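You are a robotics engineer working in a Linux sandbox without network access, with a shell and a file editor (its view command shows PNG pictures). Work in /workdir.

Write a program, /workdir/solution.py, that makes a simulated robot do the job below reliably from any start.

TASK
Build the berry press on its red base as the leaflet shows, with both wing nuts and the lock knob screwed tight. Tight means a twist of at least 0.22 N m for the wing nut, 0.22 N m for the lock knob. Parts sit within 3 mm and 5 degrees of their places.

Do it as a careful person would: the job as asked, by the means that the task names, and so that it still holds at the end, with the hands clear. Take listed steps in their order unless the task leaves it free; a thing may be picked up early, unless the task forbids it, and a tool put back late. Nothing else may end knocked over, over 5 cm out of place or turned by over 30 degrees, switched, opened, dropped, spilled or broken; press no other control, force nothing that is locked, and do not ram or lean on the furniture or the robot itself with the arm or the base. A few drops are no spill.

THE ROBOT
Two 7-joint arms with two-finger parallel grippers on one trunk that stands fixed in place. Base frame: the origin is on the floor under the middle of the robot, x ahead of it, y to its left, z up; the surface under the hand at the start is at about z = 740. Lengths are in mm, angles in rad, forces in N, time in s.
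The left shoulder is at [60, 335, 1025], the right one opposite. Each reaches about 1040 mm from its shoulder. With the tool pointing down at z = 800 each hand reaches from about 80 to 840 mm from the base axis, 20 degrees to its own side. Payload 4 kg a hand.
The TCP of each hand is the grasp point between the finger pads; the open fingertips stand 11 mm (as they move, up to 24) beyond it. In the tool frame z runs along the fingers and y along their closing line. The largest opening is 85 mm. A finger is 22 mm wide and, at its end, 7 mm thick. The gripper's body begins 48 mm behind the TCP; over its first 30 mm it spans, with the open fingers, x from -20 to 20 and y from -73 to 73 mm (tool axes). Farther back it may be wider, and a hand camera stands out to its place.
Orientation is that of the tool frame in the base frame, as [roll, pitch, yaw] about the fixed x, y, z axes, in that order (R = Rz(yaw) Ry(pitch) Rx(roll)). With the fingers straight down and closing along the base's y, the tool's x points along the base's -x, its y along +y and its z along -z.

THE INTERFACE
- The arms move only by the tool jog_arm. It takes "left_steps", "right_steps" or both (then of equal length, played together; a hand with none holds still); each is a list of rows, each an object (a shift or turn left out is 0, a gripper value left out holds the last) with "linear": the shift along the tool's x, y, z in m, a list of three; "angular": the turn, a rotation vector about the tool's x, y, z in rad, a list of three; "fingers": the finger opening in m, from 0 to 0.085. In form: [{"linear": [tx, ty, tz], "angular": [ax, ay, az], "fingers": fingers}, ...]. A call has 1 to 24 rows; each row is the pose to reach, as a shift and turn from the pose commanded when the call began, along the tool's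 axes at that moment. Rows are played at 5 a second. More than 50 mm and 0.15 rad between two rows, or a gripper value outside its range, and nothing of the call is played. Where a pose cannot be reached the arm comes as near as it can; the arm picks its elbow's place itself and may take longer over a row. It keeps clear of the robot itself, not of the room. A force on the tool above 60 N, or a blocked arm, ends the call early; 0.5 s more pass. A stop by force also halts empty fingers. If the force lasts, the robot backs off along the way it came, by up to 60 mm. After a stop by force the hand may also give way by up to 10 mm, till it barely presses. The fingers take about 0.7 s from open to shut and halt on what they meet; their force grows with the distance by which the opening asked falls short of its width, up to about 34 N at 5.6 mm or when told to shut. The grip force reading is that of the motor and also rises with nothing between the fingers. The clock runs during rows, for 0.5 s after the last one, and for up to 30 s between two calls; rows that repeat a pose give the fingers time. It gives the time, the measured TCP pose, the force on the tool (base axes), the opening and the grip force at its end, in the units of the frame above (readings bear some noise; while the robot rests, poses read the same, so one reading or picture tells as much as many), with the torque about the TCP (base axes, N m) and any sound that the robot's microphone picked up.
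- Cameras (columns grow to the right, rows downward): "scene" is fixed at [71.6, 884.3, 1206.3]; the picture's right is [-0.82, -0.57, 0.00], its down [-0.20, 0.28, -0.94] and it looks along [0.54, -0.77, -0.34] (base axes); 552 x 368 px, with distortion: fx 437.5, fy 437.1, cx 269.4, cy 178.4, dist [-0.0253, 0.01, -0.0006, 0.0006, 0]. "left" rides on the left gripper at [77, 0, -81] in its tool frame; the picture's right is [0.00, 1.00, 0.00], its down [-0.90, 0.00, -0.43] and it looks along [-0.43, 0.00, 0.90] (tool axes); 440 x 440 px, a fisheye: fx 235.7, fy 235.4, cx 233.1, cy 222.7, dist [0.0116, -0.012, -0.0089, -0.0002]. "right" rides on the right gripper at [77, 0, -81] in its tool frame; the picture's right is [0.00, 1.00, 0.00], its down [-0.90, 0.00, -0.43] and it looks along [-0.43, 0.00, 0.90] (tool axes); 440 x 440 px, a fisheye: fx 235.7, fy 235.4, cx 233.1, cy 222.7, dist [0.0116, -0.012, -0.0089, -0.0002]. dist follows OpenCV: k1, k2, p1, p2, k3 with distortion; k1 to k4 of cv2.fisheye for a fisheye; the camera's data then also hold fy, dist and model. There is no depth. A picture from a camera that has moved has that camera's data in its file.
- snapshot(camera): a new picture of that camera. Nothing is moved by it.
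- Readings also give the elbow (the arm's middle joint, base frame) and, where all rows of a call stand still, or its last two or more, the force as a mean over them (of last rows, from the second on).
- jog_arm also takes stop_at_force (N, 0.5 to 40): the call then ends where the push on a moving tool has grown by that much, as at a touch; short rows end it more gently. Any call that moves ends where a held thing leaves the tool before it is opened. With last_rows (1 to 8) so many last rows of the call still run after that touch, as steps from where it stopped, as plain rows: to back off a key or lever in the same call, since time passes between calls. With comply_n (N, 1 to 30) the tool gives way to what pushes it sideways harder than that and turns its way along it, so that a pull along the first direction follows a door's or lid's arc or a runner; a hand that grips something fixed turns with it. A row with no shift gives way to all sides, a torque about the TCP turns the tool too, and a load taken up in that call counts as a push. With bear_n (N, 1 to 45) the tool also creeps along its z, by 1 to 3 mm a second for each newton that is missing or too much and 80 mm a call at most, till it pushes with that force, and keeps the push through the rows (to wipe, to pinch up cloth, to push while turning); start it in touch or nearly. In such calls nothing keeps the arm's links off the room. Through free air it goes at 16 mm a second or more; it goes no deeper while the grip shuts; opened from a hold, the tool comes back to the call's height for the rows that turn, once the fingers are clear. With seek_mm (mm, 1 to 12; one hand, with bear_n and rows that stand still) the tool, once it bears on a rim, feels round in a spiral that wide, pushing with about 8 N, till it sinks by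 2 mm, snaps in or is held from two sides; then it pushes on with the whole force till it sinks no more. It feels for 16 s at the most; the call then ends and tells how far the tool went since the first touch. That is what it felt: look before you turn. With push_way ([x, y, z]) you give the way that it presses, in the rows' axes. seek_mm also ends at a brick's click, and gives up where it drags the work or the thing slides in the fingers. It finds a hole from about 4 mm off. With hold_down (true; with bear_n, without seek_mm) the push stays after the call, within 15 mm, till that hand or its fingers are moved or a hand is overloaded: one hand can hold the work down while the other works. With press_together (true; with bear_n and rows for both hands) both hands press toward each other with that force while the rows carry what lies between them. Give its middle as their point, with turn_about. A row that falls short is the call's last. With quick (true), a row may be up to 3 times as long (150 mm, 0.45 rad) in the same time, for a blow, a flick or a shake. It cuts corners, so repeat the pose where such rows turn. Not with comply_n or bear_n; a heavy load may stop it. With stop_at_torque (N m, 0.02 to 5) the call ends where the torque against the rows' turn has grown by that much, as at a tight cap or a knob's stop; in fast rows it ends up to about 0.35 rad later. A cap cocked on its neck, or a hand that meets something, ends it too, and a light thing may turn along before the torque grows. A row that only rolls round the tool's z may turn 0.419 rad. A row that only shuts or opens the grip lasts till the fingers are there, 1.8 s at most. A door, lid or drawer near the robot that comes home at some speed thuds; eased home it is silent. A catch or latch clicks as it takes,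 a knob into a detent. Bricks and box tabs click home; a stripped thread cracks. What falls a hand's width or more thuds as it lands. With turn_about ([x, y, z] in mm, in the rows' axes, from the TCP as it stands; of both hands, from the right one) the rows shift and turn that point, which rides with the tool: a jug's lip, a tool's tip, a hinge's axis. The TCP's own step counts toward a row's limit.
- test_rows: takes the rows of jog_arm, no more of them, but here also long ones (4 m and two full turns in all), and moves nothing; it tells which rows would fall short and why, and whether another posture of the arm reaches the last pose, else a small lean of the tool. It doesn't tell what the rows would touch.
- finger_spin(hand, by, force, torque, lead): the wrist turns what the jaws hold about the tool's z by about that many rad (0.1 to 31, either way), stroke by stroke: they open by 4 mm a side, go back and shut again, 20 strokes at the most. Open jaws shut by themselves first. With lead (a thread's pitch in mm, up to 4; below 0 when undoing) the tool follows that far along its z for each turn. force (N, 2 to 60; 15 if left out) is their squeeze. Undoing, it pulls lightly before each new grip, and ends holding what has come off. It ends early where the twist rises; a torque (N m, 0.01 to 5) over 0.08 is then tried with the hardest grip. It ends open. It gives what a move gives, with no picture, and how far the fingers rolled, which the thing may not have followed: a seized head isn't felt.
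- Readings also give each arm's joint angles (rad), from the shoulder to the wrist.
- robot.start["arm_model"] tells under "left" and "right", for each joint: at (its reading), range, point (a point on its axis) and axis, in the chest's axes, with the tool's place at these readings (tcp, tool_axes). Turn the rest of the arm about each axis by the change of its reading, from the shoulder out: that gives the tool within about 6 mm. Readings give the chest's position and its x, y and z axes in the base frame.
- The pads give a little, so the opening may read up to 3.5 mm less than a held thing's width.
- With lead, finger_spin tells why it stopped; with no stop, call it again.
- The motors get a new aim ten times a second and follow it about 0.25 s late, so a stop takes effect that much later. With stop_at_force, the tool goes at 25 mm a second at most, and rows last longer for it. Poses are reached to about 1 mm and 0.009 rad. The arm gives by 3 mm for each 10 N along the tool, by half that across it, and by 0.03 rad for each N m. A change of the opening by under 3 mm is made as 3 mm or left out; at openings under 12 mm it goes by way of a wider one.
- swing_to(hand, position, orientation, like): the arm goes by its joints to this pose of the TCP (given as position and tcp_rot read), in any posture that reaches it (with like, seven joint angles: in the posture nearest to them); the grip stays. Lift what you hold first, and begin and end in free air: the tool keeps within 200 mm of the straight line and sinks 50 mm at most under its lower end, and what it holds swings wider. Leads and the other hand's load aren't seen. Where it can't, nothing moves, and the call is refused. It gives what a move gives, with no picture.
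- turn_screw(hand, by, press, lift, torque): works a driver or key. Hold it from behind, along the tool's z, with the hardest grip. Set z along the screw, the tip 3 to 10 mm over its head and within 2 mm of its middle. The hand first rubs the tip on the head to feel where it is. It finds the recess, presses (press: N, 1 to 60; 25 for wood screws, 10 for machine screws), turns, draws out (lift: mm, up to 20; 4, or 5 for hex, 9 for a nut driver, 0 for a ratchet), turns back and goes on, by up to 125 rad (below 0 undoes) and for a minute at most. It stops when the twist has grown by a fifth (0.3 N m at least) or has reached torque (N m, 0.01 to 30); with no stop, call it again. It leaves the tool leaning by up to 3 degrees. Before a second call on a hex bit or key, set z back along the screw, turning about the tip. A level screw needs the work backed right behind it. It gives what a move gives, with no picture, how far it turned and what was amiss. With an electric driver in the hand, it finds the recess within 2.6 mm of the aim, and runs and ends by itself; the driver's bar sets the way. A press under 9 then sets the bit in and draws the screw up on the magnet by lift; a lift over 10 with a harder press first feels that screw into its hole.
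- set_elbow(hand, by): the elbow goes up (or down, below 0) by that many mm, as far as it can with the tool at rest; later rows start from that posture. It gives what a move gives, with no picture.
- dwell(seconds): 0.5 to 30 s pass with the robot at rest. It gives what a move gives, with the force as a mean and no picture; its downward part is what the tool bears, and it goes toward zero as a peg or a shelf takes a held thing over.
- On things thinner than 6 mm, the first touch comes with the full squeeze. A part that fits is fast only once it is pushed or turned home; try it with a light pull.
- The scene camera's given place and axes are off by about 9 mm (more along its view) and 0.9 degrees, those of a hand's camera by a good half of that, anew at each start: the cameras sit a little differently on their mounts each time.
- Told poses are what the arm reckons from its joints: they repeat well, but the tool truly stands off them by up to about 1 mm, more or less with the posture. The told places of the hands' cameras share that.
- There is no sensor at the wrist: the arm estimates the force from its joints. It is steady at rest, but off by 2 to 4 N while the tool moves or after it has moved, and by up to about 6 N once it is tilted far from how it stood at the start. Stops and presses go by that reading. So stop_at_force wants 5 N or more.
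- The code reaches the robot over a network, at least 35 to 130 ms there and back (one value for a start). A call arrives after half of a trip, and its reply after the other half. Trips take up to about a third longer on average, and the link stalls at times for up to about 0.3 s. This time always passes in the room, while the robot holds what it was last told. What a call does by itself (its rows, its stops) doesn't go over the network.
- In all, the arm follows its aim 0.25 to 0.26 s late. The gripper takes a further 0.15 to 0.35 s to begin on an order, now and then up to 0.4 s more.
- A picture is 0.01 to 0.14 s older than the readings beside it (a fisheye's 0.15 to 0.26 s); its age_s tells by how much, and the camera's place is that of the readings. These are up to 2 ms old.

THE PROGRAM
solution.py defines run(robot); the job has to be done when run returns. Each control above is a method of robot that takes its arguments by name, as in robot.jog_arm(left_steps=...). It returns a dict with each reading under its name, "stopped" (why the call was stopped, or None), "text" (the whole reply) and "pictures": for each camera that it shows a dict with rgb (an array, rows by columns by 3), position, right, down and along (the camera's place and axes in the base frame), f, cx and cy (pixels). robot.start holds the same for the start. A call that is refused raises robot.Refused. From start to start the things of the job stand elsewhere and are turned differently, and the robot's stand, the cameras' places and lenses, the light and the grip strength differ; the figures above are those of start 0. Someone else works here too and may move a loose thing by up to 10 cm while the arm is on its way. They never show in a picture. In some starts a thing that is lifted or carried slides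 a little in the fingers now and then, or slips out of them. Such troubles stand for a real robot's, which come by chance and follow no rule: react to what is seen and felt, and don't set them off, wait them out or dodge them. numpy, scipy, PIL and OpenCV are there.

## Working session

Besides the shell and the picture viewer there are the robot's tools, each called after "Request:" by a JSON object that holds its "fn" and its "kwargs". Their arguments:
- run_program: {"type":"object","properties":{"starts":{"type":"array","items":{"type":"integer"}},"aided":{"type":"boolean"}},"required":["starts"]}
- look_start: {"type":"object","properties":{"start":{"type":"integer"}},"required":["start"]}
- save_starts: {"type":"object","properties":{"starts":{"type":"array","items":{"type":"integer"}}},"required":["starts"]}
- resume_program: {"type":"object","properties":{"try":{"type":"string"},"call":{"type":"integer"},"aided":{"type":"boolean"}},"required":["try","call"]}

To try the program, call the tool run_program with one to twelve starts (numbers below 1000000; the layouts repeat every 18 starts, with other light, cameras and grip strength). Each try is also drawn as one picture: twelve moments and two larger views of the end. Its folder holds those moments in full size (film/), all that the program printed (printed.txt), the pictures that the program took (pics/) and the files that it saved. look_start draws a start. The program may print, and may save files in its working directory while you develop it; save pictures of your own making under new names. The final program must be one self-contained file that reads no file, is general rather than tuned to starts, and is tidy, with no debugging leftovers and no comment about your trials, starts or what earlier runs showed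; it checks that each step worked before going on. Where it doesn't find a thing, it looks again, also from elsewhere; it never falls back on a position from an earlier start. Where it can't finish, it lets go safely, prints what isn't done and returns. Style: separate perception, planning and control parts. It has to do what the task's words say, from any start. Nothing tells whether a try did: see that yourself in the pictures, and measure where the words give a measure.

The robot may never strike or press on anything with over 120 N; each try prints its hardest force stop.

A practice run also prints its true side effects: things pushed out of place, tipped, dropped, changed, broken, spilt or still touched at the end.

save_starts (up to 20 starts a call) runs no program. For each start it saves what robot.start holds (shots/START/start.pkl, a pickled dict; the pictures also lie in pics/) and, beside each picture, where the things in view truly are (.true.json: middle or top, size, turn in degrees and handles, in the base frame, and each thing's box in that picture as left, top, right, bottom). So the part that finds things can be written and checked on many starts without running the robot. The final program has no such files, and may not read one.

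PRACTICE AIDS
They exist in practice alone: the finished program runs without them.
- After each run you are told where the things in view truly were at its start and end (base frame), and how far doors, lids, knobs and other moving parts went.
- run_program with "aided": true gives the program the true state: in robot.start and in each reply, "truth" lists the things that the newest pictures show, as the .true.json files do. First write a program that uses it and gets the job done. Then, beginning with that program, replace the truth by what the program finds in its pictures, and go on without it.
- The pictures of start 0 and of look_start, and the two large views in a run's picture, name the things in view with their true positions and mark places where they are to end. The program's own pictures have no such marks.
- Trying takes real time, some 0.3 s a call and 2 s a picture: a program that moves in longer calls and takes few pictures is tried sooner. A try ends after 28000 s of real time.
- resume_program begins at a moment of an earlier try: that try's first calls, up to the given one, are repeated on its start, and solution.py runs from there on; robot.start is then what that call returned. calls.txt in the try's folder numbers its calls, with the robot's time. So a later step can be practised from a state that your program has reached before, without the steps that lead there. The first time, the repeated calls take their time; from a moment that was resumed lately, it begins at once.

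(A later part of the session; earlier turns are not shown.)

```bash
cd /workdir; cat src/e_control.py
```

```text
# ======================================================================================
# Control: the arms, their travel through the room, and looking around
# ======================================================================================

class Mishap(Exception):
    """A step went wrong; it can be tried again."""


class Load:
    """A thing in a hand: its pose in the tool frame, the width that is held, the opening that frees it,
    and the tool's pose when it was taken."""

    def __init__(self, kind, held, width, opening, taken_at):
        self.kind, self.held, self.width, self.opening, self.taken_at = kind, held, width, opening, taken_at

    @property
    def grasp(self):
        return Grasps([inverse(self.held)], [self.width], [self.opening], [0.0])


class Arm:
    """One arm: its readings, its camera, and what it holds. Moves start from the measured pose."""

    def __init__(self, robot, side):
        self.robot, self.side, self.chain = robot, side, Chain(robot.start, side)
        self.mount, self.gain = CAMERA, np.ones(3)
        self.load, self.parked = None, False
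        self.read(robot.start)

    def read(self, reply):
        def reading(name):
            return np.array(reply[f'{self.side}_{name}'], float)

        self.pose = pose(reading('position'), Rotation.from_euler('xyz', reading('tcp_rot')).as_matrix())
        self.posture, self.width = reading('joint angles'), float(reading('gripper_width'))
        self.moment, self.stopped = reading('moment'), reply.get('stopped')

    @property
    def load_points(self):
        if not self.load:
            return np.zeros((0, 3))
        skin = self.load.kind.skin
        return carry(self.load.held, skin[::len(skin) // 200 + 1])

    @property
    def carried(self):
        return Thing(self.load.kind, self.pose @ self.load.held)

    @property
    def holds(self):
        return bool(self.load) and self.width > 0.4 * self.load.width

    def jog(self, moves, fingers=None, **options):
        """One call of rows, given as poses in the tool frame; tells whether it ran to its end."""
        rows = [{'linear': (T[:3, 3] / 1000).tolist(), 'angular': turn_between(np.eye(4), T).tolist()} for T in moves]
        for row in rows if fingers is not None else ():
            row['fingers'] = float(min(fingers, 85)) / 1000
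        try:
            self.read(self.robot.jog_arm(**{f'{self.side}_steps': rows}, **options))
        except self.robot.Refused as refusal:
            raise Mishap(f'the move was refused ({refusal})') from None
        return not self.stopped

    def play(self, path, fingers=None, **options):
        """Jog through the poses; tells whether the hand got to the last one."""
        for part in np.array_split(path, (len(path) + 23) // 24) if len(path) else ():
            if not self.jog(inverse(self.pose) @ part, fingers, **options):
                return False
            if norm((self.pose - part[-1])[:3, 3]) > 6.5:
                return False
        return True

    def go(self, goal, step=STEP, **options):
        return self.play(stepped([self.pose, goal], step, TURN), **options)

    def roll(self, angle, step=ROLL, **options):
        """Turn the hand about its fingers' axis."""
        angles = np.linspace(0, angle, int(abs(angle) / step) + 2)[1:]
        return self.jog([pose(turn=Z * a) for a in angles], **options)

    def grip(self, width):
        for _ in range(3):
            before = self.width
            self.jog([np.eye(4)] * 2, width)
            if abs(self.width - width) < 2 or abs(self.width - before) < 1:
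                break

    def seek(self, radius):
        """Press the load down and feel round for the hole that it belongs in."""
        self.jog([np.eye(4)] * 3, bear_n=8, seek_mm=radius, push_way=(-Z @ self.pose[:3, :3]).tolist())

    def swing(self, goal, posture, halvings=3):
        """Go to a pose by the joints, in shorter legs where that is refused; tells whether the hand got there."""
        R = goal[:3, :3]
        angles = [np.arctan2(R[2, 1], R[2, 2]), np.arctan2(-R[2, 0], np.hypot(R[0, 0], R[1, 0])), np.arctan2(R[1, 0], R[0, 0])]
        try:
            self.read(self.robot.swing_to(hand=self.side, position=goal[:3, 3].tolist(), orientation=[float(a) for a in angles],
                                          like=posture.tolist()))
        except self.robot.Refused as refusal:
            self.stopped, half = str(refusal), (self.posture + posture) / 2
            legs = (self.chain.forward(half[None])[0][0], half), (goal, posture)
            return halvings > 0 and all(self.swing(*leg, halvings - 1) for leg in legs)
        return not self.stopped

    def rest(self, seconds=0.5):
        self.read(self.robot.dwell(seconds=seconds))

    def picture(self):
        self.rest()
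        return self.robot.snapshot(camera=self.side)['pictures'][self.side]

    def view_of(self, picture, tool, width):
        view = View(picture, camera_pose(picture, tool, self.mount), [(round(width), tool)])
        view.gain = self.gain
        return view

    def look(self):
        return self.view_of(self.picture(), self.pose, self.width)


class Crew:
    """Both arms; one works while the other is parked."""

    def __init__(self, robot):
        self.arms = [Arm(robot, side) for side in SIDES]
        self.room = Room(guess_table(robot.start['pictures'].values()), self.arms)

    def travel(self, arm, goal, posture, onward=(), fingers=None):
        for other in self.arms:
            if other is not arm:
                self.park(other)
        arm.parked = False
        self.follow(arm, goal, posture, onward, fingers)

    def follow(self, arm, goal, posture, onward=(), fingers=None):
        width = round(max(arm.width, fingers or 0))
        route = self.room.route(arm, goal, posture, onward, width)
        path = self.room.way_to_the_open(arm, width) if route is None else None
        if path is not None and arm.play(path):
            route = self.room.route(arm, goal, posture, onward, width)
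        if route is None or not (arm.play(route[0], fingers) and all(arm.swing(*stop) for stop in route[1])):
            if not arm.load or route is None or arm.holds:
                self.room.failures.append(onward[0] if len(onward) else goal)
            raise Mishap('no free route' if route is None else f'halted on the way ({arm.stopped})')
        if fingers is not None and abs(arm.width - fingers) > 2:
            arm.grip(fingers)

    def park(self, arm):
        if not arm.parked:
            self.follow(arm, *self.room.homes[arm])
            arm.parked = True


class Lookout:
    """Takes the hands' cameras where they are needed and keeps the room's things up to date."""

    STATIONS = [(-190, 450), (60, 450), (60, 225), (-190, 225), (-190, 0), (60, 0),
                (60, -225), (-190, -225), (-190, -430), (60, -430)]

    def __init__(self, crew):
        self.crew, self.room, self.arms = crew, crew.room, crew.arms
        self.fixed, self.doubted, self.rounds = [], [], 0

    @property
    def missing(self):
        present = [thing.kind for thing in self.room.things] + [arm.load.kind for arm in self.arms if arm.load]
        return {kind: count - present.count(kind) for kind, count in STOCK.items() if count > present.count(kind)}

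    def visit(self, way):
        """Go to a vantage and take a picture there; nothing if that fails."""
        if way is None:
            return []
        try:
            self.crew.travel(way.arm, way.tool, way.posture, fingers=85)
        except Mishap:
            return []
        return [(way.arm, way.arm.picture(), way.arm.pose)]

    def tour(self, stations):
        """Pictures from over the stations; each arm takes those that are nearer to it."""
        eyes = carry(self.room.table.pose, stations)
        nearest = np.argmin([norm(eyes - arm.chain.shoulder) for arm in self.arms], axis=0)
        shots = []
        for k, arm in enumerate(self.arms):
            for eye in eyes[nearest == k]:
                shots += self.visit(self.room.overhead([arm], eye))
        return shots

    def views_of(self, shots):
        views = [arm.view_of(picture, tool, 85) for arm, picture, tool in shots]
        for view in views:
            view.balance(self.room.table.pose)
        return views

    def first_survey(self):
        """Find the cameras' places on the hands, the table, and all that is on it."""
        room = self.room
        room.floor = TABLE_Z + 235
        shots = self.tour([(*station, 365) for station in self.STATIONS])
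        for arm in self.arms[::-1]:
            middle = np.clip(carry(inverse(room.table.pose), arm.chain.shoulder + 450 * X)[:2], [-200, -300], [-100, 300])
            for shift in lattice([-50, 50], [0, -110, 110], [380]):
                if sum(shot[0] is arm for shot in shots) < 7:
                    shots += self.visit(room.overhead([arm], carry(room.table.pose, np.r_[middle, 0] + shift)))
            arm.mount = calibrate_mount([picture for owner, picture, _ in shots if owner is arm])
        room.floor = TABLE_Z
        room.table.fit(self.views_of(shots), [20, 20, 0.01, 1e-4, 1e-4, 0.05], widths=(8, 6, 4, 3, 2, 1))
        views = self.views_of(shots)
        for arm in self.arms:
            arm.gain = np.median([view.gain for view, shot in zip(views, shots) if shot[0] is arm], axis=0)
        room.things = [find_leaflet(views, room.table)]
        self.search_table(views)
        self.search_hiders(set(self.missing) - {REST})
        for bar in [thing for thing in room.things if thing.kind is CROSSBAR and REST in self.missing]:
            room.things += find_rest(bar, views, room.table, room.things)

    def search_table(self, views):
        self.search(views, self.room.table.pose @ pose([-70, 0, 0]), TABLE_HALF + [-45, 25], 3.0)

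    def search(self, views, window, half, cell):
        """Check the loose things in a window against new views, then look there for what is missing."""
        room = self.room
        for thing in room.without(*self.fixed):
            if thing.kind in PARTS and (abs(carry(inverse(window), thing.middle)[:2]) < half).all():
                fresh = best_fit(thing.kind, thing.pose, views, room.without(thing))
                room.things = room.without(thing) + [fresh] * int(fresh.score > least_score(fresh))
        phantoms = [thing for thing in self.doubted if sum(norm(thing.middle - other.middle) < 12 for other in self.doubted) > 2]
        room.things += find_things(views, window, half, cell, self.missing, room.table, room.things + phantoms)
        for thing in room.without(*self.fixed):
            settle(thing, room.without(thing))

    def around(self, target, distance, count, skip=()):
        """Views of a spot from several sides."""
        shots, eyes = [], []
        for _ in range(count):
            way = self.room.viewpoint(self.arms, target, distance, eyes, skip)
            eyes += [way.eye] if way else []
            shots += self.visit(way)
        return self.views_of(shots)

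    def search_near(self, spot):
        spot = np.r_[spot[:2], TABLE_Z]
        views = self.around(spot, 320, 3)
        if views:
            self.search(views, pose(spot), np.array([150, 150]), 2.0)

    def search_everywhere(self, kind):
        """Look for a missing thing: all over the table, then closely round the things that may hide it."""
        self.rounds += 1
        shift = 45 * heading(2.4 * self.rounds) + 380 * Z
        self.search_table(self.views_of(self.tour([shift + [x, y, 0] for x, y in self.STATIONS])))
        self.search_hiders({kind})

    def search_hiders(self, kinds):
        for kind in (BASE, RACK, HOOP, CROSSBAR, SLEEVE, PLUNGER):
            for hider in [thing for thing in self.room.without(*self.fixed) if thing.kind is kind and kinds & set(self.missing)]:
                self.search_near(hider.middle)
```

```bash
cd /workdir/dev; cat r1.py; echo ------; cat rp.py; echo -----; cat wrap.py; echo ----; cat ed.py; echo; cat build.py
```

```text
from rp import *
r=Run('019_start4018')
base=r.the(BASE); known=[r.the(LEAFLET),r.the(RACK),base]
ims=[]
for ns,c in (((1177,1180,1183),1187),((1192,1195,1198),1202),((1207,1210,1213),1217)):
    V=[r.view(n,85,True) for n in ns]
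    F=find_things(V,pose([506,47,740]),np.array([150,150]),2.0,{KNOB:1},r.table,known)
    for t in F:
        print(ns,t.middle,t.pose[:3,2],'sup',round(t.support,2),round(t.colour,2),t.score); settle(t,known)
        v=r.view(c,43); f=refit(t,[v],known); print('  confirm',f.middle,f.pose[:3,2],f.support,f.colour,f.shown,f.score)
        ims+=[overlay(x,[t],t.middle,70,330) for x in V]+[overlay(v,[t,f],t.middle,70,330)]
V=[r.view(n,85,True) for n in (1177,1180,1183,1187,1192,1195,1198)]
best=[]
for tilt in (1.0,1.12,1.3,1.57):
  for yaw in np.arange(12)*np.pi/6:
    t=Thing(KNOB,pose([506,47,740],Z*yaw)@KNOB.laid(pose(turn=Y*tilt))).fit(V,LOOSE*[1,1,1,1,1,3],known,CLOSE_WIDTHS); best.append(t)
best.sort(key=lambda t:-t.score)
for t in best[:5]: print(t.middle,t.pose[:3,2],np.arccos(t.pose[2,2]),t.support,t.colour,carry(t.pose,KNOB.corners)[:,2].min())
ims+=[overlay(x,best[:1],t.middle,70,330) for x in V[:4]]
sheet(ims,4,'a')
------
"""offline replay of a clean run's pictures"""
from lk import *
import os,warnings; warnings.simplefilter('ignore'); cv2.setNumThreads(1)
class Run:
    def __init__(s,name):
        s.d=sorted(glob.glob(f'/workdir/runs/*{name}'))[-1]
        s.files=dict(sorted((int(f.split('/')[-1].split('_')[0]),f) for f in glob.glob(s.d+'/pics/*.json') if 'true' not in f and '/000_' not in f))
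        c=s.d+'/replay.pkl'
        if not os.path.exists(c):
            ns=[]
            for n in s.files:
                if s.pic(n)['position'][2]<1085 or len(ns)>=16: break
                ns.append(n)
            mounts={k:calibrate_mount([s.pic(n) for n in ns if s.side(n)==k]) if sum(s.side(n)==k for n in ns)>3 else CAMERA for k in SIDES}
            s.mounts=mounts; s.gain={k:np.ones(3) for k in SIDES}
            s.table=guess_table([dict(json.load(open(f)),rgb=cv2.imread(f[:-4]+'png')[...,::-1].copy()) for f in glob.glob(s.d+'/pics/000_*.json')])
            s.table.fit([s.view(n,85,True) for n in ns],[20,20,0.01,1e-4,1e-4,0.05],widths=(8,6,4,3,2,1))
            V=[s.view(n,85,True) for n in ns]
            gain={k:np.median([v.gain for v,n in zip(V,ns) if s.side(n)==k] or [np.ones(3)],axis=0) for k in SIDES}
            things=[find_leaflet(V,s.table)]
            things+=find_things(V,s.table.pose@pose([-70,0,0]),TABLE_HALF+[-45,25],3.0,dict(STOCK),s.table,things)
            for t in things: settle(t,[o for o in things if o is not t])
            pickle.dump((ns,mounts,gain,s.table.pose,[(t.kind.name,t.pose) for t in things]),open(c,'wb'))
        s.ns,s.mounts,s.gain,T,things=pickle.load(open(c,'rb')); s.table=Thing(TABLE,T); s.things=[Thing(KINDS[k],T) for k,T in things]
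    def the(s,kind): return next(t for t in s.things if t.kind is kind)
    def side(s,n): return 'left' if 'left' in s.files[n].split('/')[-1] else 'right'
    def pic(s,n):
        p=json.load(open(s.files[n])); p['rgb']=cv2.imread(s.files[n][:-4]+'png')[...,::-1].copy(); return p
    def tool(s,n): return told_pose(s.pic(n))@inverse(CAMERA)
    def view(s,n,width=85,balance=False):
        T=s.tool(n); v=View(s.pic(n),T@s.mounts[s.side(n)],[(round(width),T)]); v.gain=s.gain[s.side(n)]; v.n=n
        if balance: v.balance(s.table.pose)
        return v
def make_state(r,startno,call,loose,fitted,tight=(),parked=(True,False),name=None):
    things=list(loose)+list(fitted)
    st=dict(call=call,start={k:v for k,v in start(startno).items() if k!='truth'},table=r.table.pose,things=[(t.kind.name,t.pose,.7,1.,1.) for t in things],
        fitted=[things.index(t) for t in fitted],tight=[things.index(t) for t in tight],views=[[] for t in things],arms=[(r.mounts[k],r.gain[k],p,None,None) for k,p in zip(SIDES,parked)])
    f=f'{r.d}/state_{name or call}.pkl'; pickle.dump(st,open(f,'wb')); return f
def built(r,upto):
    base=r.the(BASE); out=[]
    for k in PARTS[:PARTS.index(upto)+1]:
        if k is NUT: out+=[Thing(k,T) for T in seats_of(k,base)[::8]]
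        else: out+=[Thing(k,T) for T in seats_of(k,base if SEATS[k].on is BASE else next(t for t in out if t.kind is CROSSBAR))]
    return out
-----


# ---------------- dev wrapper (never in the final program) ----------------
import os, pickle, time, traceback, warnings, glob
warnings.simplefilter('ignore')
np.set_printoptions(suppress=True, precision=1, linewidth=250)
START = int(os.getcwd().split('start')[1].split('_')[0]) if 'start' in os.getcwd() else -1
KINDS = {k.name: k for k in [*STOCK, LEAFLET, TABLE]}
NAMES = {'base':'base','stave':'stave','hoop':'hoop','sleeve':'sleeve','plunger':'plunger','crossbar':'crossbar','nut':'wing nut','handle':'handle','knob':'lock knob','rack':'rack','rest':'rest'}
class D: n = 0; t = 0; truth = []; job = None; looks = []; depth = 0; resume = None; all_truth = {}; t0 = time.process_time()
def log(*a):
    with open('log.txt', 'a') as f: print(f'[{D.n} {D.t:.0f}s]', *a, file=f)
def tilt(T): return round(np.degrees(np.arccos(np.clip(-T[2, 2], -1, 1))))
def vs(thing):
    c = [t for t in D.truth if NAMES.get(t['name'].split()[-1]) == thing.kind.name]
    if not c: return 'no truth'
    t = min(c, key=lambda t: norm(t['centre'] - thing.middle))
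    yaw = np.degrees(np.arctan2(thing.pose[1, 0], thing.pose[0, 0]))
    return f"est-true {thing.middle - t['centre']} tilt {np.degrees(np.arccos(np.clip(thing.pose[2,2],-1,1))):.0f}/{t['tilt']} yaw {yaw:.0f}/{t['yaw']:.0f}"
class Proxy:
    def __init__(s, robot): s.r = robot; s.Refused = robot.Refused; s.start = robot.start
    def __getattr__(s, name):
        def call(**kw):
            reply = getattr(s.r, name)(**kw)
            D.n += 1; D.t = reply.get('time_s', D.t); D.reply = reply
            if reply.get('truth'): D.truth = reply['truth']
            side = kw.get('hand') or ('left' if 'left_steps' in kw else 'right' if 'right_steps' in kw else None)
            with open('calls.log', 'a') as f:
                opts = {k: (np.round(v, 2).tolist() if not isinstance(v, (str, bool)) else v) for k, v in kw.items() if 'steps' not in k and k not in ('like', 'orientation')}
                more = ''
                if side:
                    g = lambda k: np.array(reply[f'{side}_{k}'])
                    more = f"{side[0]} {len(kw.get(side + '_steps', []))} p{g('position')} F{g('contact_force')} M{g('moment').tolist()} w{g('gripper_width')}/{g('grasp_force')} q7 {g('joint angles')[6]}"
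                print(D.n, f'{D.t:.1f}', name, opts or '', more, (reply.get('stopped') or '')[:110], file=f)
            return reply
        return call
def things_state(things): return [(t.kind.name, t.pose.copy(), t.support, t.colour, t.shown) for t in things]
def save_state(job, name):
    st = dict(call=D.n, start={k: v for k, v in job.arms[0].robot.start.items() if k != 'truth'}, table=job.room.table.pose, things=things_state(job.room.things),
              fitted=[job.room.things.index(t) for t in job.fitted if t in job.room.things], tight=[job.room.things.index(t) for t in job.tight], views=[t.views[:3] if t not in job.fitted else [] for t in job.room.things],
              arms=[(a.mount, a.gain, a.parked, None, a.load and (a.load.kind.name, a.load.held, a.load.width, a.load.opening)) for a in job.arms])
    st['views'] = [[v.__dict__ for v in vs_] for vs_ in st['views']]
    pickle.dump(st, open(f'state_{D.n}.pkl', 'wb')); log('STATE', name, f'cpu {time.process_time() - D.t0:.0f}')
def load_state(robot, st):
    now = robot.start; robot.start = st['start']; job = Job(robot); D.n = st['call']
    job.room.table.pose = st['table']
    for (n, T, su, co, sh), views in zip(st['things'], st['views']):
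        t = Thing(KINDS[n], T); t.support, t.colour, t.shown = su, co, sh; job.room.things.append(t)
        for d in views: v = View.__new__(View); v.__dict__.update(d); v.margin = 0.; t.views.append(v)
    job.fitted.extend(job.room.things[k] for k in st['fitted']); job.tight.extend(job.room.things[k] for k in st['tight'])
    for a, (m, g, p, aim, load) in zip(job.arms, st['arms']):
        a.mount, a.gain, a.parked = m, g, p
        a.load = load and Load(KINDS[load[0]], *load[1:], np.eye(4)); a.rest()
    return job
def after(cls, name, say):
    old = getattr(cls, name)
    def new(*a, **k):
        r = old(*a, **k); m = say(r, *a, **k)
        if m: log(m)
        return r
    setattr(cls, name, new)
def before(cls, name, say):
    old = getattr(cls, name)
    def new(*a, **k):
        m = say(*a, **k)
        if m: log(m)
        return old(*a, **k)
    setattr(cls, name, new)
def keep_look(view, arm):
    arm.rest()
    d = {k: v for k, v in view.__dict__.items()}
    d['rgb'] = cv2.imencode('.png', view.rgb)[1]
    pickle.dump(dict(call=D.n, view=d, side=arm.side, tool=arm.pose, things=things_state(D.job.room.things), truth=D.truth,
                     load=arm.load and (arm.load.kind.name, arm.load.held, arm.load.width)), open('looks.pkl', 'ab'))
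after(Arm, 'look', keep_look)
before(Mishap, '__init__', lambda s, m: 'MISHAP ' + m)
before(Job, 'fetch', lambda s, p: f'FETCH {p.thing.kind.name} at {p.thing.middle} {p.arm.side} tilt {tilt(p.tool)} w {p.width} cost {p.cost:.1f} direct {getattr(p, "direct", None)} moves {len(p.moves)} {(p.moves[-1] @ p.tool - p.tool)[:3, 3]}')
after(Job, 'confirm', lambda r, s, arm, t: f' confirm moved {norm(carry(r, t.middle) - t.middle):.1f} turn {np.degrees(norm(turn_between(np.eye(4), r))):.1f} {vs(t)}')
_fih = fit_in_hand
def fit_in_hand(kind, T, tool, *a, **k):
    t = _fih(kind, T, tool, *a, **k)
    log(f' in hand support {t.support:.2f} shown {t.shown:.2f} moved {(t.middle - carry(T, kind.middle)) @ tool[:3, :3]} turn {np.degrees(turn_between(T, t.pose)) @ tool[:3, :3]} {vs(t)}'); return t
_fst = fit_standing
def fit_standing(kind, T, *a):
    t = _fst(kind, T, *a); log(f' press support {t.support:.2f} shown {t.shown:.2f} moved {t.middle - carry(T, kind.middle)} {vs(t)}'); return t
_fot = fit_on_thread
def fit_on_thread(kind, T, *a):
    t = _fot(kind, T, *a); log(f' on thread score {t.score:.2f} shown {t.shown:.2f} moved {t.middle - carry(T, kind.middle)} {vs(t)}'); return t
_wr = Job.wrench
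def _wrench(arm, o):
    n = D.n; r = _wr(arm, o); log(f' WRENCH {r} calls {D.n - n} {vs([t for t in D.job.fitted if t.kind is NUT][-1])}'); return r
Job.wrench = staticmethod(_wrench)
before(Job, 'find_on_thread', lambda s, arm, t, top, doubt: f' turns {s.turns[t]:.1f}' + ' DOUBT' * int(doubt))
def _cap(s, *a, **k):
    if D.t > 3600: raise Stuck('dev time cap')
before(Job, 'advance', _cap)
before(Room, 'way_to_the_open', lambda s, arm, w: f'TO THE OPEN {arm.side} {arm.posture}')
after(Room, 'hemmed_in', lambda r, s, t, b: r and f'HEMMED {t.kind.name} {t.middle}')
before(Job, 'release', lambda s, arm, *a: f' release at {arm.carried.middle} tool tilt {tilt(arm.pose)} F {D.reply.get(arm.side + "_contact_force")}')
before(Job, 'set_down', lambda s, arm, *a: 'SET DOWN')
before(Lookout, 'search_near', lambda s, spot, *a: f'SEARCH NEAR {spot}')
before(Lookout, 'search_everywhere', lambda s, kind: f'SEARCH EVERYWHERE {kind.name}')
after(Lookout, 'search', lambda r, s, *a: f' missing { {k.name: n for k, n in s.missing.items()} }')
_fos = fit_on_seat
def fit_on_seat(kind, T, views, others):
    t = _fos(kind, T, views, others); log(f' on seat support {t.support:.2f} shown {t.shown:.2f} views {len(views)} misfit {misfit(kind, t.pose, T):.2f} moved {t.middle - carry(T, kind.middle)} {vs(t)}'); return t
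before(Job, 'shove', lambda s, p: f'SHOVE {p.thing.kind.name} at {p.thing.middle} {p.arm.side} tilt {tilt(p.tool)} slide {p.moves[-1][:3, 3]} to {carry(p.end, p.thing.kind.middle)}')
after(Room, 'best_twist', lambda p, *a: f'TWIST {p and (p.arm.side, tilt(p.tool), p.posture)}')
after(Arm, 'seek', lambda r, s, radius: f' SEEK {radius} {(s.stopped or "")[30:60]}')
after(Job, 'fit', lambda r, s, kind: save_state(s, kind.name))
after(Lookout, 'first_survey', lambda r, s: save_state(D.job, 'survey'))
def plan(job): job.build()
def summary():
    L = open('log.txt').read().splitlines()
    print(' | '.join((l.split('] ', 1)[1].replace('MISHAP ', '').replace('the ', '').strip()[:34] if 'left the tool' not in l else 'SLIP') for l in L if 'MISHAP' in l or ' turns' in l or 'DROP' in l)[:500], f'| {D.t:.0f}s')
def run(robot):
    cv2.setNumThreads(1)
    robot = Proxy(robot)
    try:
        if D.resume:
            job = D.job = load_state(robot, pickle.load(open(D.resume, 'rb')))
            Lookout.first_survey = lambda s: None
        else:
            job = D.job = Job(robot)
        plan(job)
        job.withdraw()
    except Stuck as e:
        log('STUCK', e); print('STUCK', e); job.withdraw()
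    except Exception:
        log(traceback.format_exc()); print('CRASH', traceback.format_exc()[-300:])
    log(f'END cpu {time.process_time() - D.t0:.0f}'); summary()
----
import re
def sub(path, old, new, count=1):
    s=open(path).read(); assert s.count(old)>=1, (path, old[:60]); assert count!=1 or s.count(old)==1, ('many', old[:60]); open(path,'w').write(s.replace(old,new))
def between(path, start, end, new):
    s=open(path).read(); i=s.index(start); j=s.index(end,i) if end else len(s); open(path,'w').write(s[:i]+new+s[j:])
A,B,C,P,E,F=['/workdir/src/'+n for n in ('a_geometry.py','b_models.py','c_perception.py','d_planning.py','e_control.py','f_job.py')]

import glob,sys
src=''.join(open(f).read() for f in sorted(glob.glob('/workdir/src/[a-z]_*.py')))
open('/workdir/dev/sol.py','w').write(src)
if len(sys.argv)>1: open('/workdir/solution.py','w').write(src+''.join(open(f).read() for f in sys.argv[1:] if f!='-'))
```

```bash
cd /workdir/dev; cat r4.py; echo ------; cat r5.py; echo -----; cat r2.py; echo ----; cat lk.py; cat dry.py
```

```text
from rp import *
r=Run('019_start4020')
base=r.the(BASE); print(base.pose[:3,3],np.degrees(np.arctan2(base.pose[1,0],base.pose[0,0])))
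ns=[n for n in r.files if 585<n<770]; print(ns)
things=[r.the(LEAFLET),r.the(RACK)]+[Thing(k,T) for k in (STAVE,HOOP,SLEEVE,PLUNGER) for T in seats_of(k,base)]
ims=[]
for n in ns[-12:]:
    v=r.view(n,85 if n>757 else 25 if n>635 else 44)
    F=[Thing(FRAME,base.pose@pose([0,0,0],Z*a)).fit([v],LEVEL,things,CLOSE_WIDTHS) for a in (0,-.035,-.07)]
    f=max(F,key=lambda t:t.support); T=r.tool(n)
    print(n,T[:3,3],T[:3,2],round(f.support,2),round(f.shown,2),f.pose[:3,3],round(np.degrees(np.arctan2(f.pose[1,0],f.pose[0,0])),1))
    ims.append(label(overlay(v,[f],others=things,size=400),n))
sheet(ims,4,'a')
------
from rp import *
r=Run('019_start4020')
f=built(r,CROSSBAR)+[Thing(NUT,seats_of(NUT,r.the(BASE))[0])]; print(f[-1].middle)
loose=[t for t in r.things if t.kind in (LEAFLET,RACK,BASE,REST,HANDLE,KNOB)]+[t for t in r.things if t.kind is NUT and t.middle[0]<600]
print(make_state(r,4020,520,loose,f))
-----
from rp import *
r=Run('019_start4024')
base=r.the(BASE); bar=r.the(CROSSBAR)
things=[r.the(LEAFLET),r.the(RACK),base,r.the(REST)]+[Thing(k,T) for k in (STAVE,HOOP,SLEEVE,PLUNGER) for T in seats_of(k,base)]
f=refit(bar,[r.view(523,38)],things); print(f.middle,f.pose[:3,:3].round(2).tolist(),f.score)
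ims=[overlay(r.view(523,38),[f])]
print('tool523',r.tool(523).round(2).tolist())
tool=shifted(backed(r.tool(523),-75),f.middle-bar.middle)
tool=shifted(r.tool(532),-63*Z)
held=inverse(tool)@f.pose; print('held',held.round(2).tolist(), 'grasp',inverse(held).round(2).tolist())
for n in (532,535,540,543,548):
    v=r.view(n,26); T=r.tool(n); pinch=carry(T,Z*(fingertip(26)-7))
    t0=Thing(CROSSBAR,T@held).judge([v],things)
    t=fit_in_hand(CROSSBAR,T@held,T,pinch,v,things,1.2 if n==532 else .4)
    print(n,'tool',T[:3,3],T[:3,2],'prior',round(t0.support,2),'fit',round(t.support,2),round(t.shown,2),'turn',np.degrees(turn_between(t0.pose,t.pose))@T[:3,:3],'moved',(t.middle-t0.middle)@T[:3,:3],'origin',t.pose[:3,3],'z',t.pose[:3,2])
    # wide search
    R=[]
    for sw in np.arange(-1.6,1.61,.1):
        for roll in (-.3,0,.3):
            g=turned(turned(T@held,sw*T[:3,1],pinch),roll*(T@held)[:3,2],pinch)
            R.append(Thing(CROSSBAR,g).fit([v.wary(6)],[3,.6,3,.03,.1,.03],things,CLOSE_WIDTHS,T[:3,:3]))
    R.sort(key=lambda t:-t.support)
    for b in R[:1]+[x for x in R if norm(turn_between(x.pose,R[0].pose))>.15][:2]: print('    wide',round(b.support,2),round(b.shown,2),'turn',np.degrees(turn_between(t0.pose,b.pose))@T[:3,:3],'slid',(carry(b.pose@inverse(t0.pose),pinch)-pinch)@T[:3,:3])
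    ims.append(overlay(v,[t,R[0]]))
    if t.support>.3: held=inverse(T)@t.pose
print('seat',seats_of(CROSSBAR,base)[0][:3,3])
sheet(ims,3,'a')
----
from data import *
import sol
from sol import *
KINDS={k.name:k for k in [*STOCK,LEAFLET,TABLE]}
def looks(run):
    d=glob.glob(f'/workdir/runs/{run}')[0]; out=[]
    with open(d+'/looks.pkl','rb') as f:
        while True:
            try: L=pickle.load(f)
            except EOFError: break
            v=View.__new__(View); v.__dict__.update(L['view']); v.rgb=cv2.imdecode(v.rgb,1); v.margin=0.; L['view']=v
            L['things']=[Thing(KINDS[t[0]],t[1]) for t in L['things']]; out.append(L)
    return out
def true_of(L,kind,near):
    c=[t for t in L['truth'] if NAMES.get(t['name'].split()[-1])==kind.name]
    return min(c,key=lambda t:norm(t['centre']-near)) if c else None
def sheet(ims,cols,name):
    while len(ims)%cols: ims.append(0*ims[0])
    cv2.imwrite('/workdir/view/'+name+'.png',np.vstack([np.hstack(ims[i:i+cols]) for i in range(0,len(ims),cols)]))
def label(im,s): cv2.putText(im,str(s),(4,16),0,.5,(0,255,255),1,cv2.LINE_AA); return im
def state(run,call=10**9):
    d=glob.glob(f'/workdir/runs/{run}')[0]
    n=max(k for k in (int(f.split('_')[-1][:-4]) for f in glob.glob(d+'/state_*.pkl')) if k<=call)
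    st=pickle.load(open(f'{d}/state_{n}.pkl','rb')); st['T']=[]
    for nme,T,su,co,sh in st['things']:
        t=Thing(KINDS[nme],T); t.support,t.colour,t.shown=su,co,sh; st['T'].append(t)
    st['tab']=Thing(TABLE,st['table']); return st
def pics(run,a,b,st,width=85):
    """views of the pictures between two calls"""
    d=glob.glob(f'/workdir/runs/{run}')[0]; out=[]
    rows=[l.split() for l in open(d+'/calls.log') if ' snapshot ' in l]
    files=sorted((int(f.split('/')[-1].split('_')[0]),f) for f in glob.glob(d+'/pics/*.json') if 'true' not in f)
    for r,(n,f) in zip(rows,[x for x in files if x[0]]):
        n=int(r[0])
        if a<=n<=b:
            p=json.load(open(f)); p['rgb']=cv2.imread(f[:-4]+'png')[...,::-1].copy(); side='left' in f.split('/')[-1]
            tool=told_pose(p)@inverse(CAMERA); v=View(p,tool@st['arms'][1-side][0],[(width,tool)]); v.gain=st['arms'][1-side][1]; v.balance(st['table']); v.n=n; out.append(v)
    return out
from data import *
import sol,os
from sol import *
cv2.setNumThreads(1); import warnings; warnings.simplefilter('ignore')
VERB=os.environ.get('V')
class Fake:
    class Refused(Exception): pass
    def __init__(s,st):
        s.start=st; s.ch={k:Chain(st,k) for k in SIDES}; s.q={k:s.ch[k].told.copy() for k in SIDES}; s.T={k:s.ch[k].forward(s.q[k][None])[0][0] for k in SIDES}; s.w={k:85 for k in SIDES}; s.t=0; s.hold=0; s.swings=0; s.short=0
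    def reply(s):
        r={'stopped':None}
        for k in SIDES:
            r[k+'_position']=s.T[k][:3,3]; r[k+'_tcp_rot']=Rotation.from_matrix(s.T[k][:3,:3]).as_euler('xyz'); r[k+'_joint angles']=s.q[k]; r[k+'_gripper_width']=s.w[k]; r[k+'_contact_force']=r[k+'_moment']=[0,0,0]
        return r
    def jog_arm(s,left_steps=None,right_steps=None,**kw):
        k='left' if left_steps else 'right'; rows=left_steps or right_steps
        P=[s.T[k]]+[s.T[k]@pose(np.array(r['linear'])*1000,r['angular']) for r in rows]
        for a,b in zip(P,P[1:]): assert norm((a-b)[:3,3])<50 and norm(turn_between(a,b))<.42
        Q=s.ch[k].track(s.q[k],np.array(P))
        if Q is None: s.short+=1; print('   SHORT',P[-1][:3,3],s.q[k])
        else: s.q[k]=Q[-1]; s.T[k]=P[-1]
        if 'fingers' in rows[-1]: s.w[k]=rows[-1]['fingers']*1000 or s.hold
        s.t+=.6+sum(max(.2,norm((a-b)[:3,3])/25*('stop_at_force' in kw)) for a,b in zip(P,P[1:])); return s.reply()
    def swing_to(s,hand,position,orientation,like):
        T=pose(position,Rotation.from_euler('xyz',orientation).as_matrix()); c=s.ch[hand]; q=np.array(like)
        for _ in range(8):
            F,p,a=(x[0] for x in c.forward(q[None])); J=np.hstack([np.cross(a,F[:3,3]-p)/1000,a]).T; q=q+J.T@np.linalg.solve(J@J.T+1e-4*np.eye(6),np.r_[(T-F)[:3,3]/1000,turn_between(F,T)])
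        s.t+=1+abs(q-s.q[hand]).max()/.35; s.q[hand]=q; s.T[hand]=T; s.swings+=1; return s.reply()
    def dwell(s,seconds): s.t+=seconds; return s.reply()
    def snapshot(s,camera): return {'pictures':{camera:None}}
Arm.look=lambda s:None
Job.confirm=lambda *a:np.eye(4)
Job.check_load=lambda *a:None
Job.find_on_thread=lambda *a:8
Job.measure_press=lambda s,arm,view,kind:s.the(SEATS[kind].on).pose
Job.check_seated=lambda s,arm,t:None
sol.log=lambda *a:None; sol.vs=lambda *a:''; sol.fit_on_thread=lambda k,T,*a:Thing(k,T)
class D: reply={'text':''}
sol.D=D
obt=Room.best_twist
def bt(s,thing,*a):
    w=obt(s,thing,*a); s.log.append(f'TW{w and w.arm.side[0]}{w and tilt(w.tool)}'); return w
Room.best_twist=bt
owo=Room.way_to_the_open
def wo(s,*a): s.log.append('OPEN'); return owo(s,*a)
Room.way_to_the_open=wo
osh=Job.shove
def sh(s,p):
    s.log.append(f'SHOVE{p.thing.kind.name[-4:]}{p.thing.middle[:2].round()}{p.moves[-1][:2,3].round()}t{tilt(p.tool)}'); osh(s,p); t=Thing(p.thing.kind,p.end); s.room.things.append(t)
Job.shove=sh
oi=Mishap.__init__
def mi(s,m): CUR[0].log.append('!'+m[:22].replace(' ','_')); oi(s,m)
Mishap.__init__=mi; CUR=[0]
Lookout.search=Lookout.views_of=lambda *a:[]
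def tilt(T): return round(np.degrees(np.arccos(np.clip(-T[2,2],-1,1))))
of=Job.fetch
def fetch(s,p):
    p.arm.robot.hold=p.width;  s.log.append(f'{p.thing.kind.name[-5:]}:{p.arm.side[0]}{tilt(p.tool)}/w{p.width:.0f}/c{p.cost:.1f}'+(f'/moves{len(p.moves)}:{norm((p.moves[-1]@p.tool-p.tool)[:2,3]):.0f}' if p.moves[-1][:2,3].any() else '')); of(s,p)
Job.fetch=fetch
orl=Job.release
def rel(s,arm):
    s.log[-1]+=f'>{tilt(arm.pose)}'+('T' if arm.carried.pose[2,3]<775 or arm.load.kind is STAVE and norm((arm.carried.pose-s.the(BASE).pose)[:2,3])>70 else ''); return orl(s,arm)
Job.release=rel
def once(f,static):
    def g(*a):
        next(f(*a)); yield 6, True
    return staticmethod(g) if static else g
Job.fork_strokes=once(Job.fork_strokes,False); Job.grip_strokes=once(Job.grip_strokes,True)
def go(n):
    t0=time.process_time(); R=Fake(start(n)); J=Job(R); J.log=J.room.log=[]; CUR[0]=J; table,W=world(n)
    J.room.floor=TABLE_Z+235; shots=J.lookout.tour([(*x,365) for x in J.lookout.STATIONS]); J.room.floor=TABLE_Z; ts=R.t
    J.room.table.pose=table; J.room.things=W; V=survey(n)[1]
    for t in W: t.views=nearest_views(V,t.middle); settle(t,J.room.without(t))
    try:
        for kind in PARTS:
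            for _ in range(sum(t.kind is kind for t in W)): J.fit(kind)
    except Stuck as e: J.log.append('STUCK '+str(e))
    J.withdraw()
    print(n,'shots',len(shots),f'survey {ts:.0f}s total {R.t:.0f}s cpu {time.process_time()-t0:.0f} swings',R.swings,'short',R.short,' '.join(J.log),flush=True)
if __name__=='__main__':
    for n in map(int,sys.argv[1:]): go(n)
```

```bash
cd /workdir/runs; for d in 01[478]_*; do if [ -f $d/log.txt ]; then echo "$d: $(grep -E 'TWIST|WRENCH|turns' $d/log.txt | sed -E 's/.*TWIST \(.(.)[a-z]*., ([0-9]+),.*/| \1\2/; s/.*WRENCH (.)[a-z]* calls ([0-9]+).*/\1\2/; s/.*turns ([0-9.]+)(.*)/t\1\2/' | tr '\n' ' ')"; fi; done; grep -n "WRENCH" 017_start3036/log.txt
```

```text
014_start3006: | l0 T5 t6.2 | r3 T7 t6.2 | l12 t2.3 DOUBT | r12 t8.0 
014_start3007: | l15 F15 T8 t6.2 | r0 T7 t6.2 | l12 t6.6 
014_start3008: | l0 T6 t6.2 | r3 T6 t6.2 | l9 t4.3 DOUBT | r12 t6.9 
014_start3009: | r0 T10 t6.3 | l3 T8 t6.1 | r9 t6.6 
014_start3010: | r0 T6 t6.2 | r12 T8 t6.1 | r12 t6.6 
014_start3011: | r12 T7 t6.1 | r0 T7 t6.3 | r3 t7.7 DOUBT | r3 t10.0 
014_start3012: 
014_start3013: | l0 T8 t6.2 | r3 T8 t6.2 | l6 t6.6 DOUBT | l9 t7.4 
014_start3014: | l3 T7 t6.2 | r9 T9 t6.3 | l12 t4.9 DOUBT | l12 t8.0 
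014_start3015: | l21 F15 T9 t6.2 | l0 T9 t6.2 | l12 t1.7 DOUBT | l12 t8.0 
014_start3016: | r0 T7 t6.2 
014_start3017: | r6 T6 t6.2 | l12 T8 t6.1 | r12 t6.6 
017_start3018: | l21 T12 t6.2 | l0 T8 t6.2 | l15 t6.6 
017_start3019: | r0 T6 t6.3 | l3 T6 t6.3 | r9 t6.6 
017_start3020: 
017_start3021: | l0 T6 t6.3 | r3 T5 t6.3 | l9 t6.6 
017_start3022: | l0 T8 t6.2 | l0 T6 t6.2 | l0 t6.9 
017_start3023: | r0 T7 t6.2 | l0 T7 t6.2 | l3 t6.6 
017_start3027: | r0 T7 t6.2 | l3 F10 T5 t6.2 | r9 t6.6 
017_start3034: | r0 T8 t6.2 | r0 F15 T7 t6.2 | r0 t7.4 
017_start3036: | l21 F17 F15 T6 t6.9 | l0 T7 t6.2 | l15 t6.9 
017_start3037: | r0 T7 t6.2 | l3 F7 T6 t6.2 | r9 t6.6 
017_start3039: 
017_start3040: | l0 T8 t6.3 | l0 T10 t6.2 | l0 t6.6 
018_start3046: | r0 T6 t6.2 | r12 T11 t6.2 | r12 t6.6 
018_start3047: 
018_start3052: | r0 T9 t6.2 | r0 F15 T5 t6.2 
018_start3054: 
018_start3055: | r0 T6 t6.2 | l3 T5 t6.2 | r9 t6.6 
018_start3056: | r0 T5 t6.2 | r9 T8 t6.2 | r9 t6.6 
018_start3057: | l0 T6 t6.2 | r3 T8 t6.2 | l9 t6.9 
018_start3058: | l0 T7 t6.2 | l0 T7 t6.2 | l0 t7.2 
018_start3059: | r0 T6 t6.3 | l0 T6 t6.2 | l3 t6.9 
018_start3070: | r0 T7 t6.2 | r0 T8 t6.2 | r0 t6.6 
018_start3074: | r0 T9 t6.1 | l6 T7 t6.2 | r9 t6.6 
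018_start3076: | l0 T9 t6.2 | l0 T6 t6.2 | l0 t6.6 
169:[744 1215s]  WRENCH False calls 17 est-true [0.4 0.  8. ] tilt 0/0 yaw -160/-62
170:[767 1246s]  WRENCH False calls 15 est-true [0.4 0.  8. ] tilt 0/0 yaw -160/-68
171:[782 1273s]  WRENCH True calls 6 est-true [-0.6  0.   8. ] tilt 0/0 yaw -160/-74
187:[906 1528s]  WRENCH True calls 7 est-true [-0.4  0.9  8. ] tilt 0/0 yaw -25/133
```

```bash
cd /workdir/runs; sed -n 515,700p 019_start4020/calls.txt | cut -c1-150 | awk 'NR%1==0' | head -190 | cut -c1-110 | awk '{printf "%s; ", $0} NR%2==0{print ""}' | head -100
```

```text
515 824.7 s snapshot; 516 827.2 s jog_arm; 
517 828.7 s jog_arm; 518 830.5 s jog_arm; 
519 831.5 s dwell; 520 831.6 s snapshot; 
521 837.5 s jog_arm; 522 841.2 s jog_arm; 
523 842.3 s dwell; 524 842.4 s snapshot; 
525 844.0 s jog_arm; 526 845.5 s jog_arm; 
527 847.5 s jog_arm; 528 850.0 s jog_arm; 
529 851.4 s jog_arm; 530 852.2 s jog_arm; 
531 856.1 s jog_arm; 532 856.9 s jog_arm; 
533 858.9 s jog_arm; 534 864.3 s jog_arm; 
535 865.5 s jog_arm; 536 866.3 s jog_arm; 
537 870.4 s jog_arm; 538 871.1 s jog_arm; 
539 873.2 s jog_arm; 540 878.4 s jog_arm; 
541 879.6 s jog_arm; 542 880.4 s jog_arm; 
543 884.6 s jog_arm; 544 885.4 s jog_arm; 
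545 887.4 s jog_arm; 546 892.8 s jog_arm; 
547 894.1 s jog_arm; 548 894.9 s jog_arm; 
549 899.0 s jog_arm; 550 899.8 s jog_arm; 
551 901.7 s jog_arm; 552 906.9 s jog_arm; 
553 908.3 s jog_arm; 554 909.2 s jog_arm; 
555 913.5 s jog_arm; 556 914.3 s jog_arm; 
557 916.4 s jog_arm; 558 921.6 s jog_arm; 
559 922.9 s jog_arm; 560 924.4 s jog_arm; 
561 928.5 s jog_arm; 562 930.0 s jog_arm; 
563 932.1 s jog_arm; 564 937.3 s jog_arm; 
565 938.5 s jog_arm; 566 939.2 s jog_arm; 
567 943.4 s jog_arm; 568 944.3 s jog_arm; 
569 946.3 s jog_arm; 570 951.5 s jog_arm; 
571 952.7 s jog_arm; 572 954.3 s jog_arm; 
573 958.6 s jog_arm; 574 960.1 s jog_arm; 
575 962.2 s jog_arm; 576 967.4 s jog_arm; 
577 968.7 s jog_arm; 578 969.5 s jog_arm; 
579 973.6 s jog_arm; 580 974.4 s jog_arm; 
581 976.6 s jog_arm; 582 981.8 s jog_arm; 
583 983.1 s jog_arm; 584 983.9 s jog_arm; 
585 988.0 s jog_arm; 586 988.8 s jog_arm; 
587 990.8 s jog_arm; 588 996.3 s jog_arm; 
589 997.5 s jog_arm; 590 998.4 s jog_arm; 
591 1002.7 s jog_arm; 592 1003.5 s jog_arm; 
593 1005.6 s jog_arm; 594 1010.7 s jog_arm; 
595 1011.9 s jog_arm; 596 1012.7 s jog_arm; 
597 1016.9 s jog_arm; 598 1017.6 s jog_arm; 
599 1019.7 s jog_arm; 600 1024.9 s jog_arm; 
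601 1025.9 s jog_arm; 602 1026.7 s jog_arm; 
603 1030.9 s jog_arm; 604 1031.7 s jog_arm; 
605 1033.8 s jog_arm; 606 1040.8 s jog_arm; 
607 1042.8 s jog_arm; 608 1043.8 s jog_arm; 
609 1047.9 s jog_arm; 610 1048.7 s jog_arm; 
611 1050.7 s jog_arm; 612 1057.0 s jog_arm; 
613 1058.3 s jog_arm; 614 1059.1 s jog_arm; 
615 1063.3 s jog_arm; 616 1064.2 s jog_arm; 
617 1066.3 s jog_arm; 618 1068.8 s jog_arm; 
619 1070.2 s jog_arm; 620 1072.1 s jog_arm; 
621 1073.1 s jog_arm; 622 1074.1 s jog_arm; 
623 1075.0 s jog_arm; 624 1076.0 s jog_arm; 
625 1077.7 s jog_arm; 626 1078.7 s jog_arm; 
627 1079.7 s jog_arm; 628 1080.7 s jog_arm; 
629 1081.7 s jog_arm; 630 1082.6 s jog_arm; 
631 1084.4 s jog_arm; 632 1085.4 s jog_arm; 
633 1086.4 s jog_arm; 634 1088.6 s jog_arm; 
635 1089.9 s jog_arm; 636 1093.6 s jog_arm; 
637 1094.8 s jog_arm; 638 1095.6 s jog_arm; 
639 1100.0 s jog_arm; 640 1100.9 s jog_arm; 
641 1103.1 s jog_arm; 642 1105.7 s jog_arm; 
643 1107.1 s jog_arm; 644 1108.7 s jog_arm; 
645 1109.7 s jog_arm; 646 1110.6 s jog_arm; 
647 1111.6 s jog_arm; 648 1112.6 s jog_arm; 
649 1113.6 s jog_arm; 650 1114.6 s jog_arm; 
651 1115.5 s jog_arm; 652 1116.5 s jog_arm; 
653 1117.5 s jog_arm; 654 1118.5 s jog_arm; 
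655 1119.5 s jog_arm; 656 1120.4 s jog_arm; 
657 1121.4 s jog_arm; 658 1123.2 s jog_arm; 
659 1125.4 s jog_arm; 660 1128.5 s jog_arm; 
661 1130.5 s jog_arm; 662 1131.7 s jog_arm; 
663 1132.6 s jog_arm; 664 1133.6 s jog_arm; 
665 1134.7 s jog_arm; 666 1135.6 s jog_arm; 
667 1136.6 s jog_arm; 668 1137.6 s jog_arm; 
669 1138.6 s jog_arm; 670 1139.6 s jog_arm; 
671 1140.5 s jog_arm; 672 1141.5 s jog_arm; 
673 1142.5 s jog_arm; 674 1143.5 s jog_arm; 
675 1144.5 s jog_arm; 676 1146.7 s jog_arm; 
677 1148.2 s jog_arm; 678 1149.1 s jog_arm; 
679 1150.4 s jog_arm; 680 1151.1 s jog_arm; 
681 1155.5 s jog_arm; 682 1156.3 s jog_arm; 
683 1158.3 s jog_arm; 684 1163.8 s jog_arm; 
685 1165.0 s jog_arm; 686 1165.8 s jog_arm; 
687 1170.0 s jog_arm; 688 1170.8 s jog_arm; 
689 1172.8 s jog_arm; 690 1177.9 s jog_arm; 
691 1179.1 s jog_arm; 692 1179.9 s jog_arm; 
693 1184.1 s jog_arm; 694 1184.9 s jog_arm; 
695 1186.9 s jog_arm; 696 1192.5 s jog_arm; 
697 1193.7 s jog_arm; 698 1194.5 s jog_arm; 
699 1195.2 s jog_arm; 700 1196.3 s dwell; 
```

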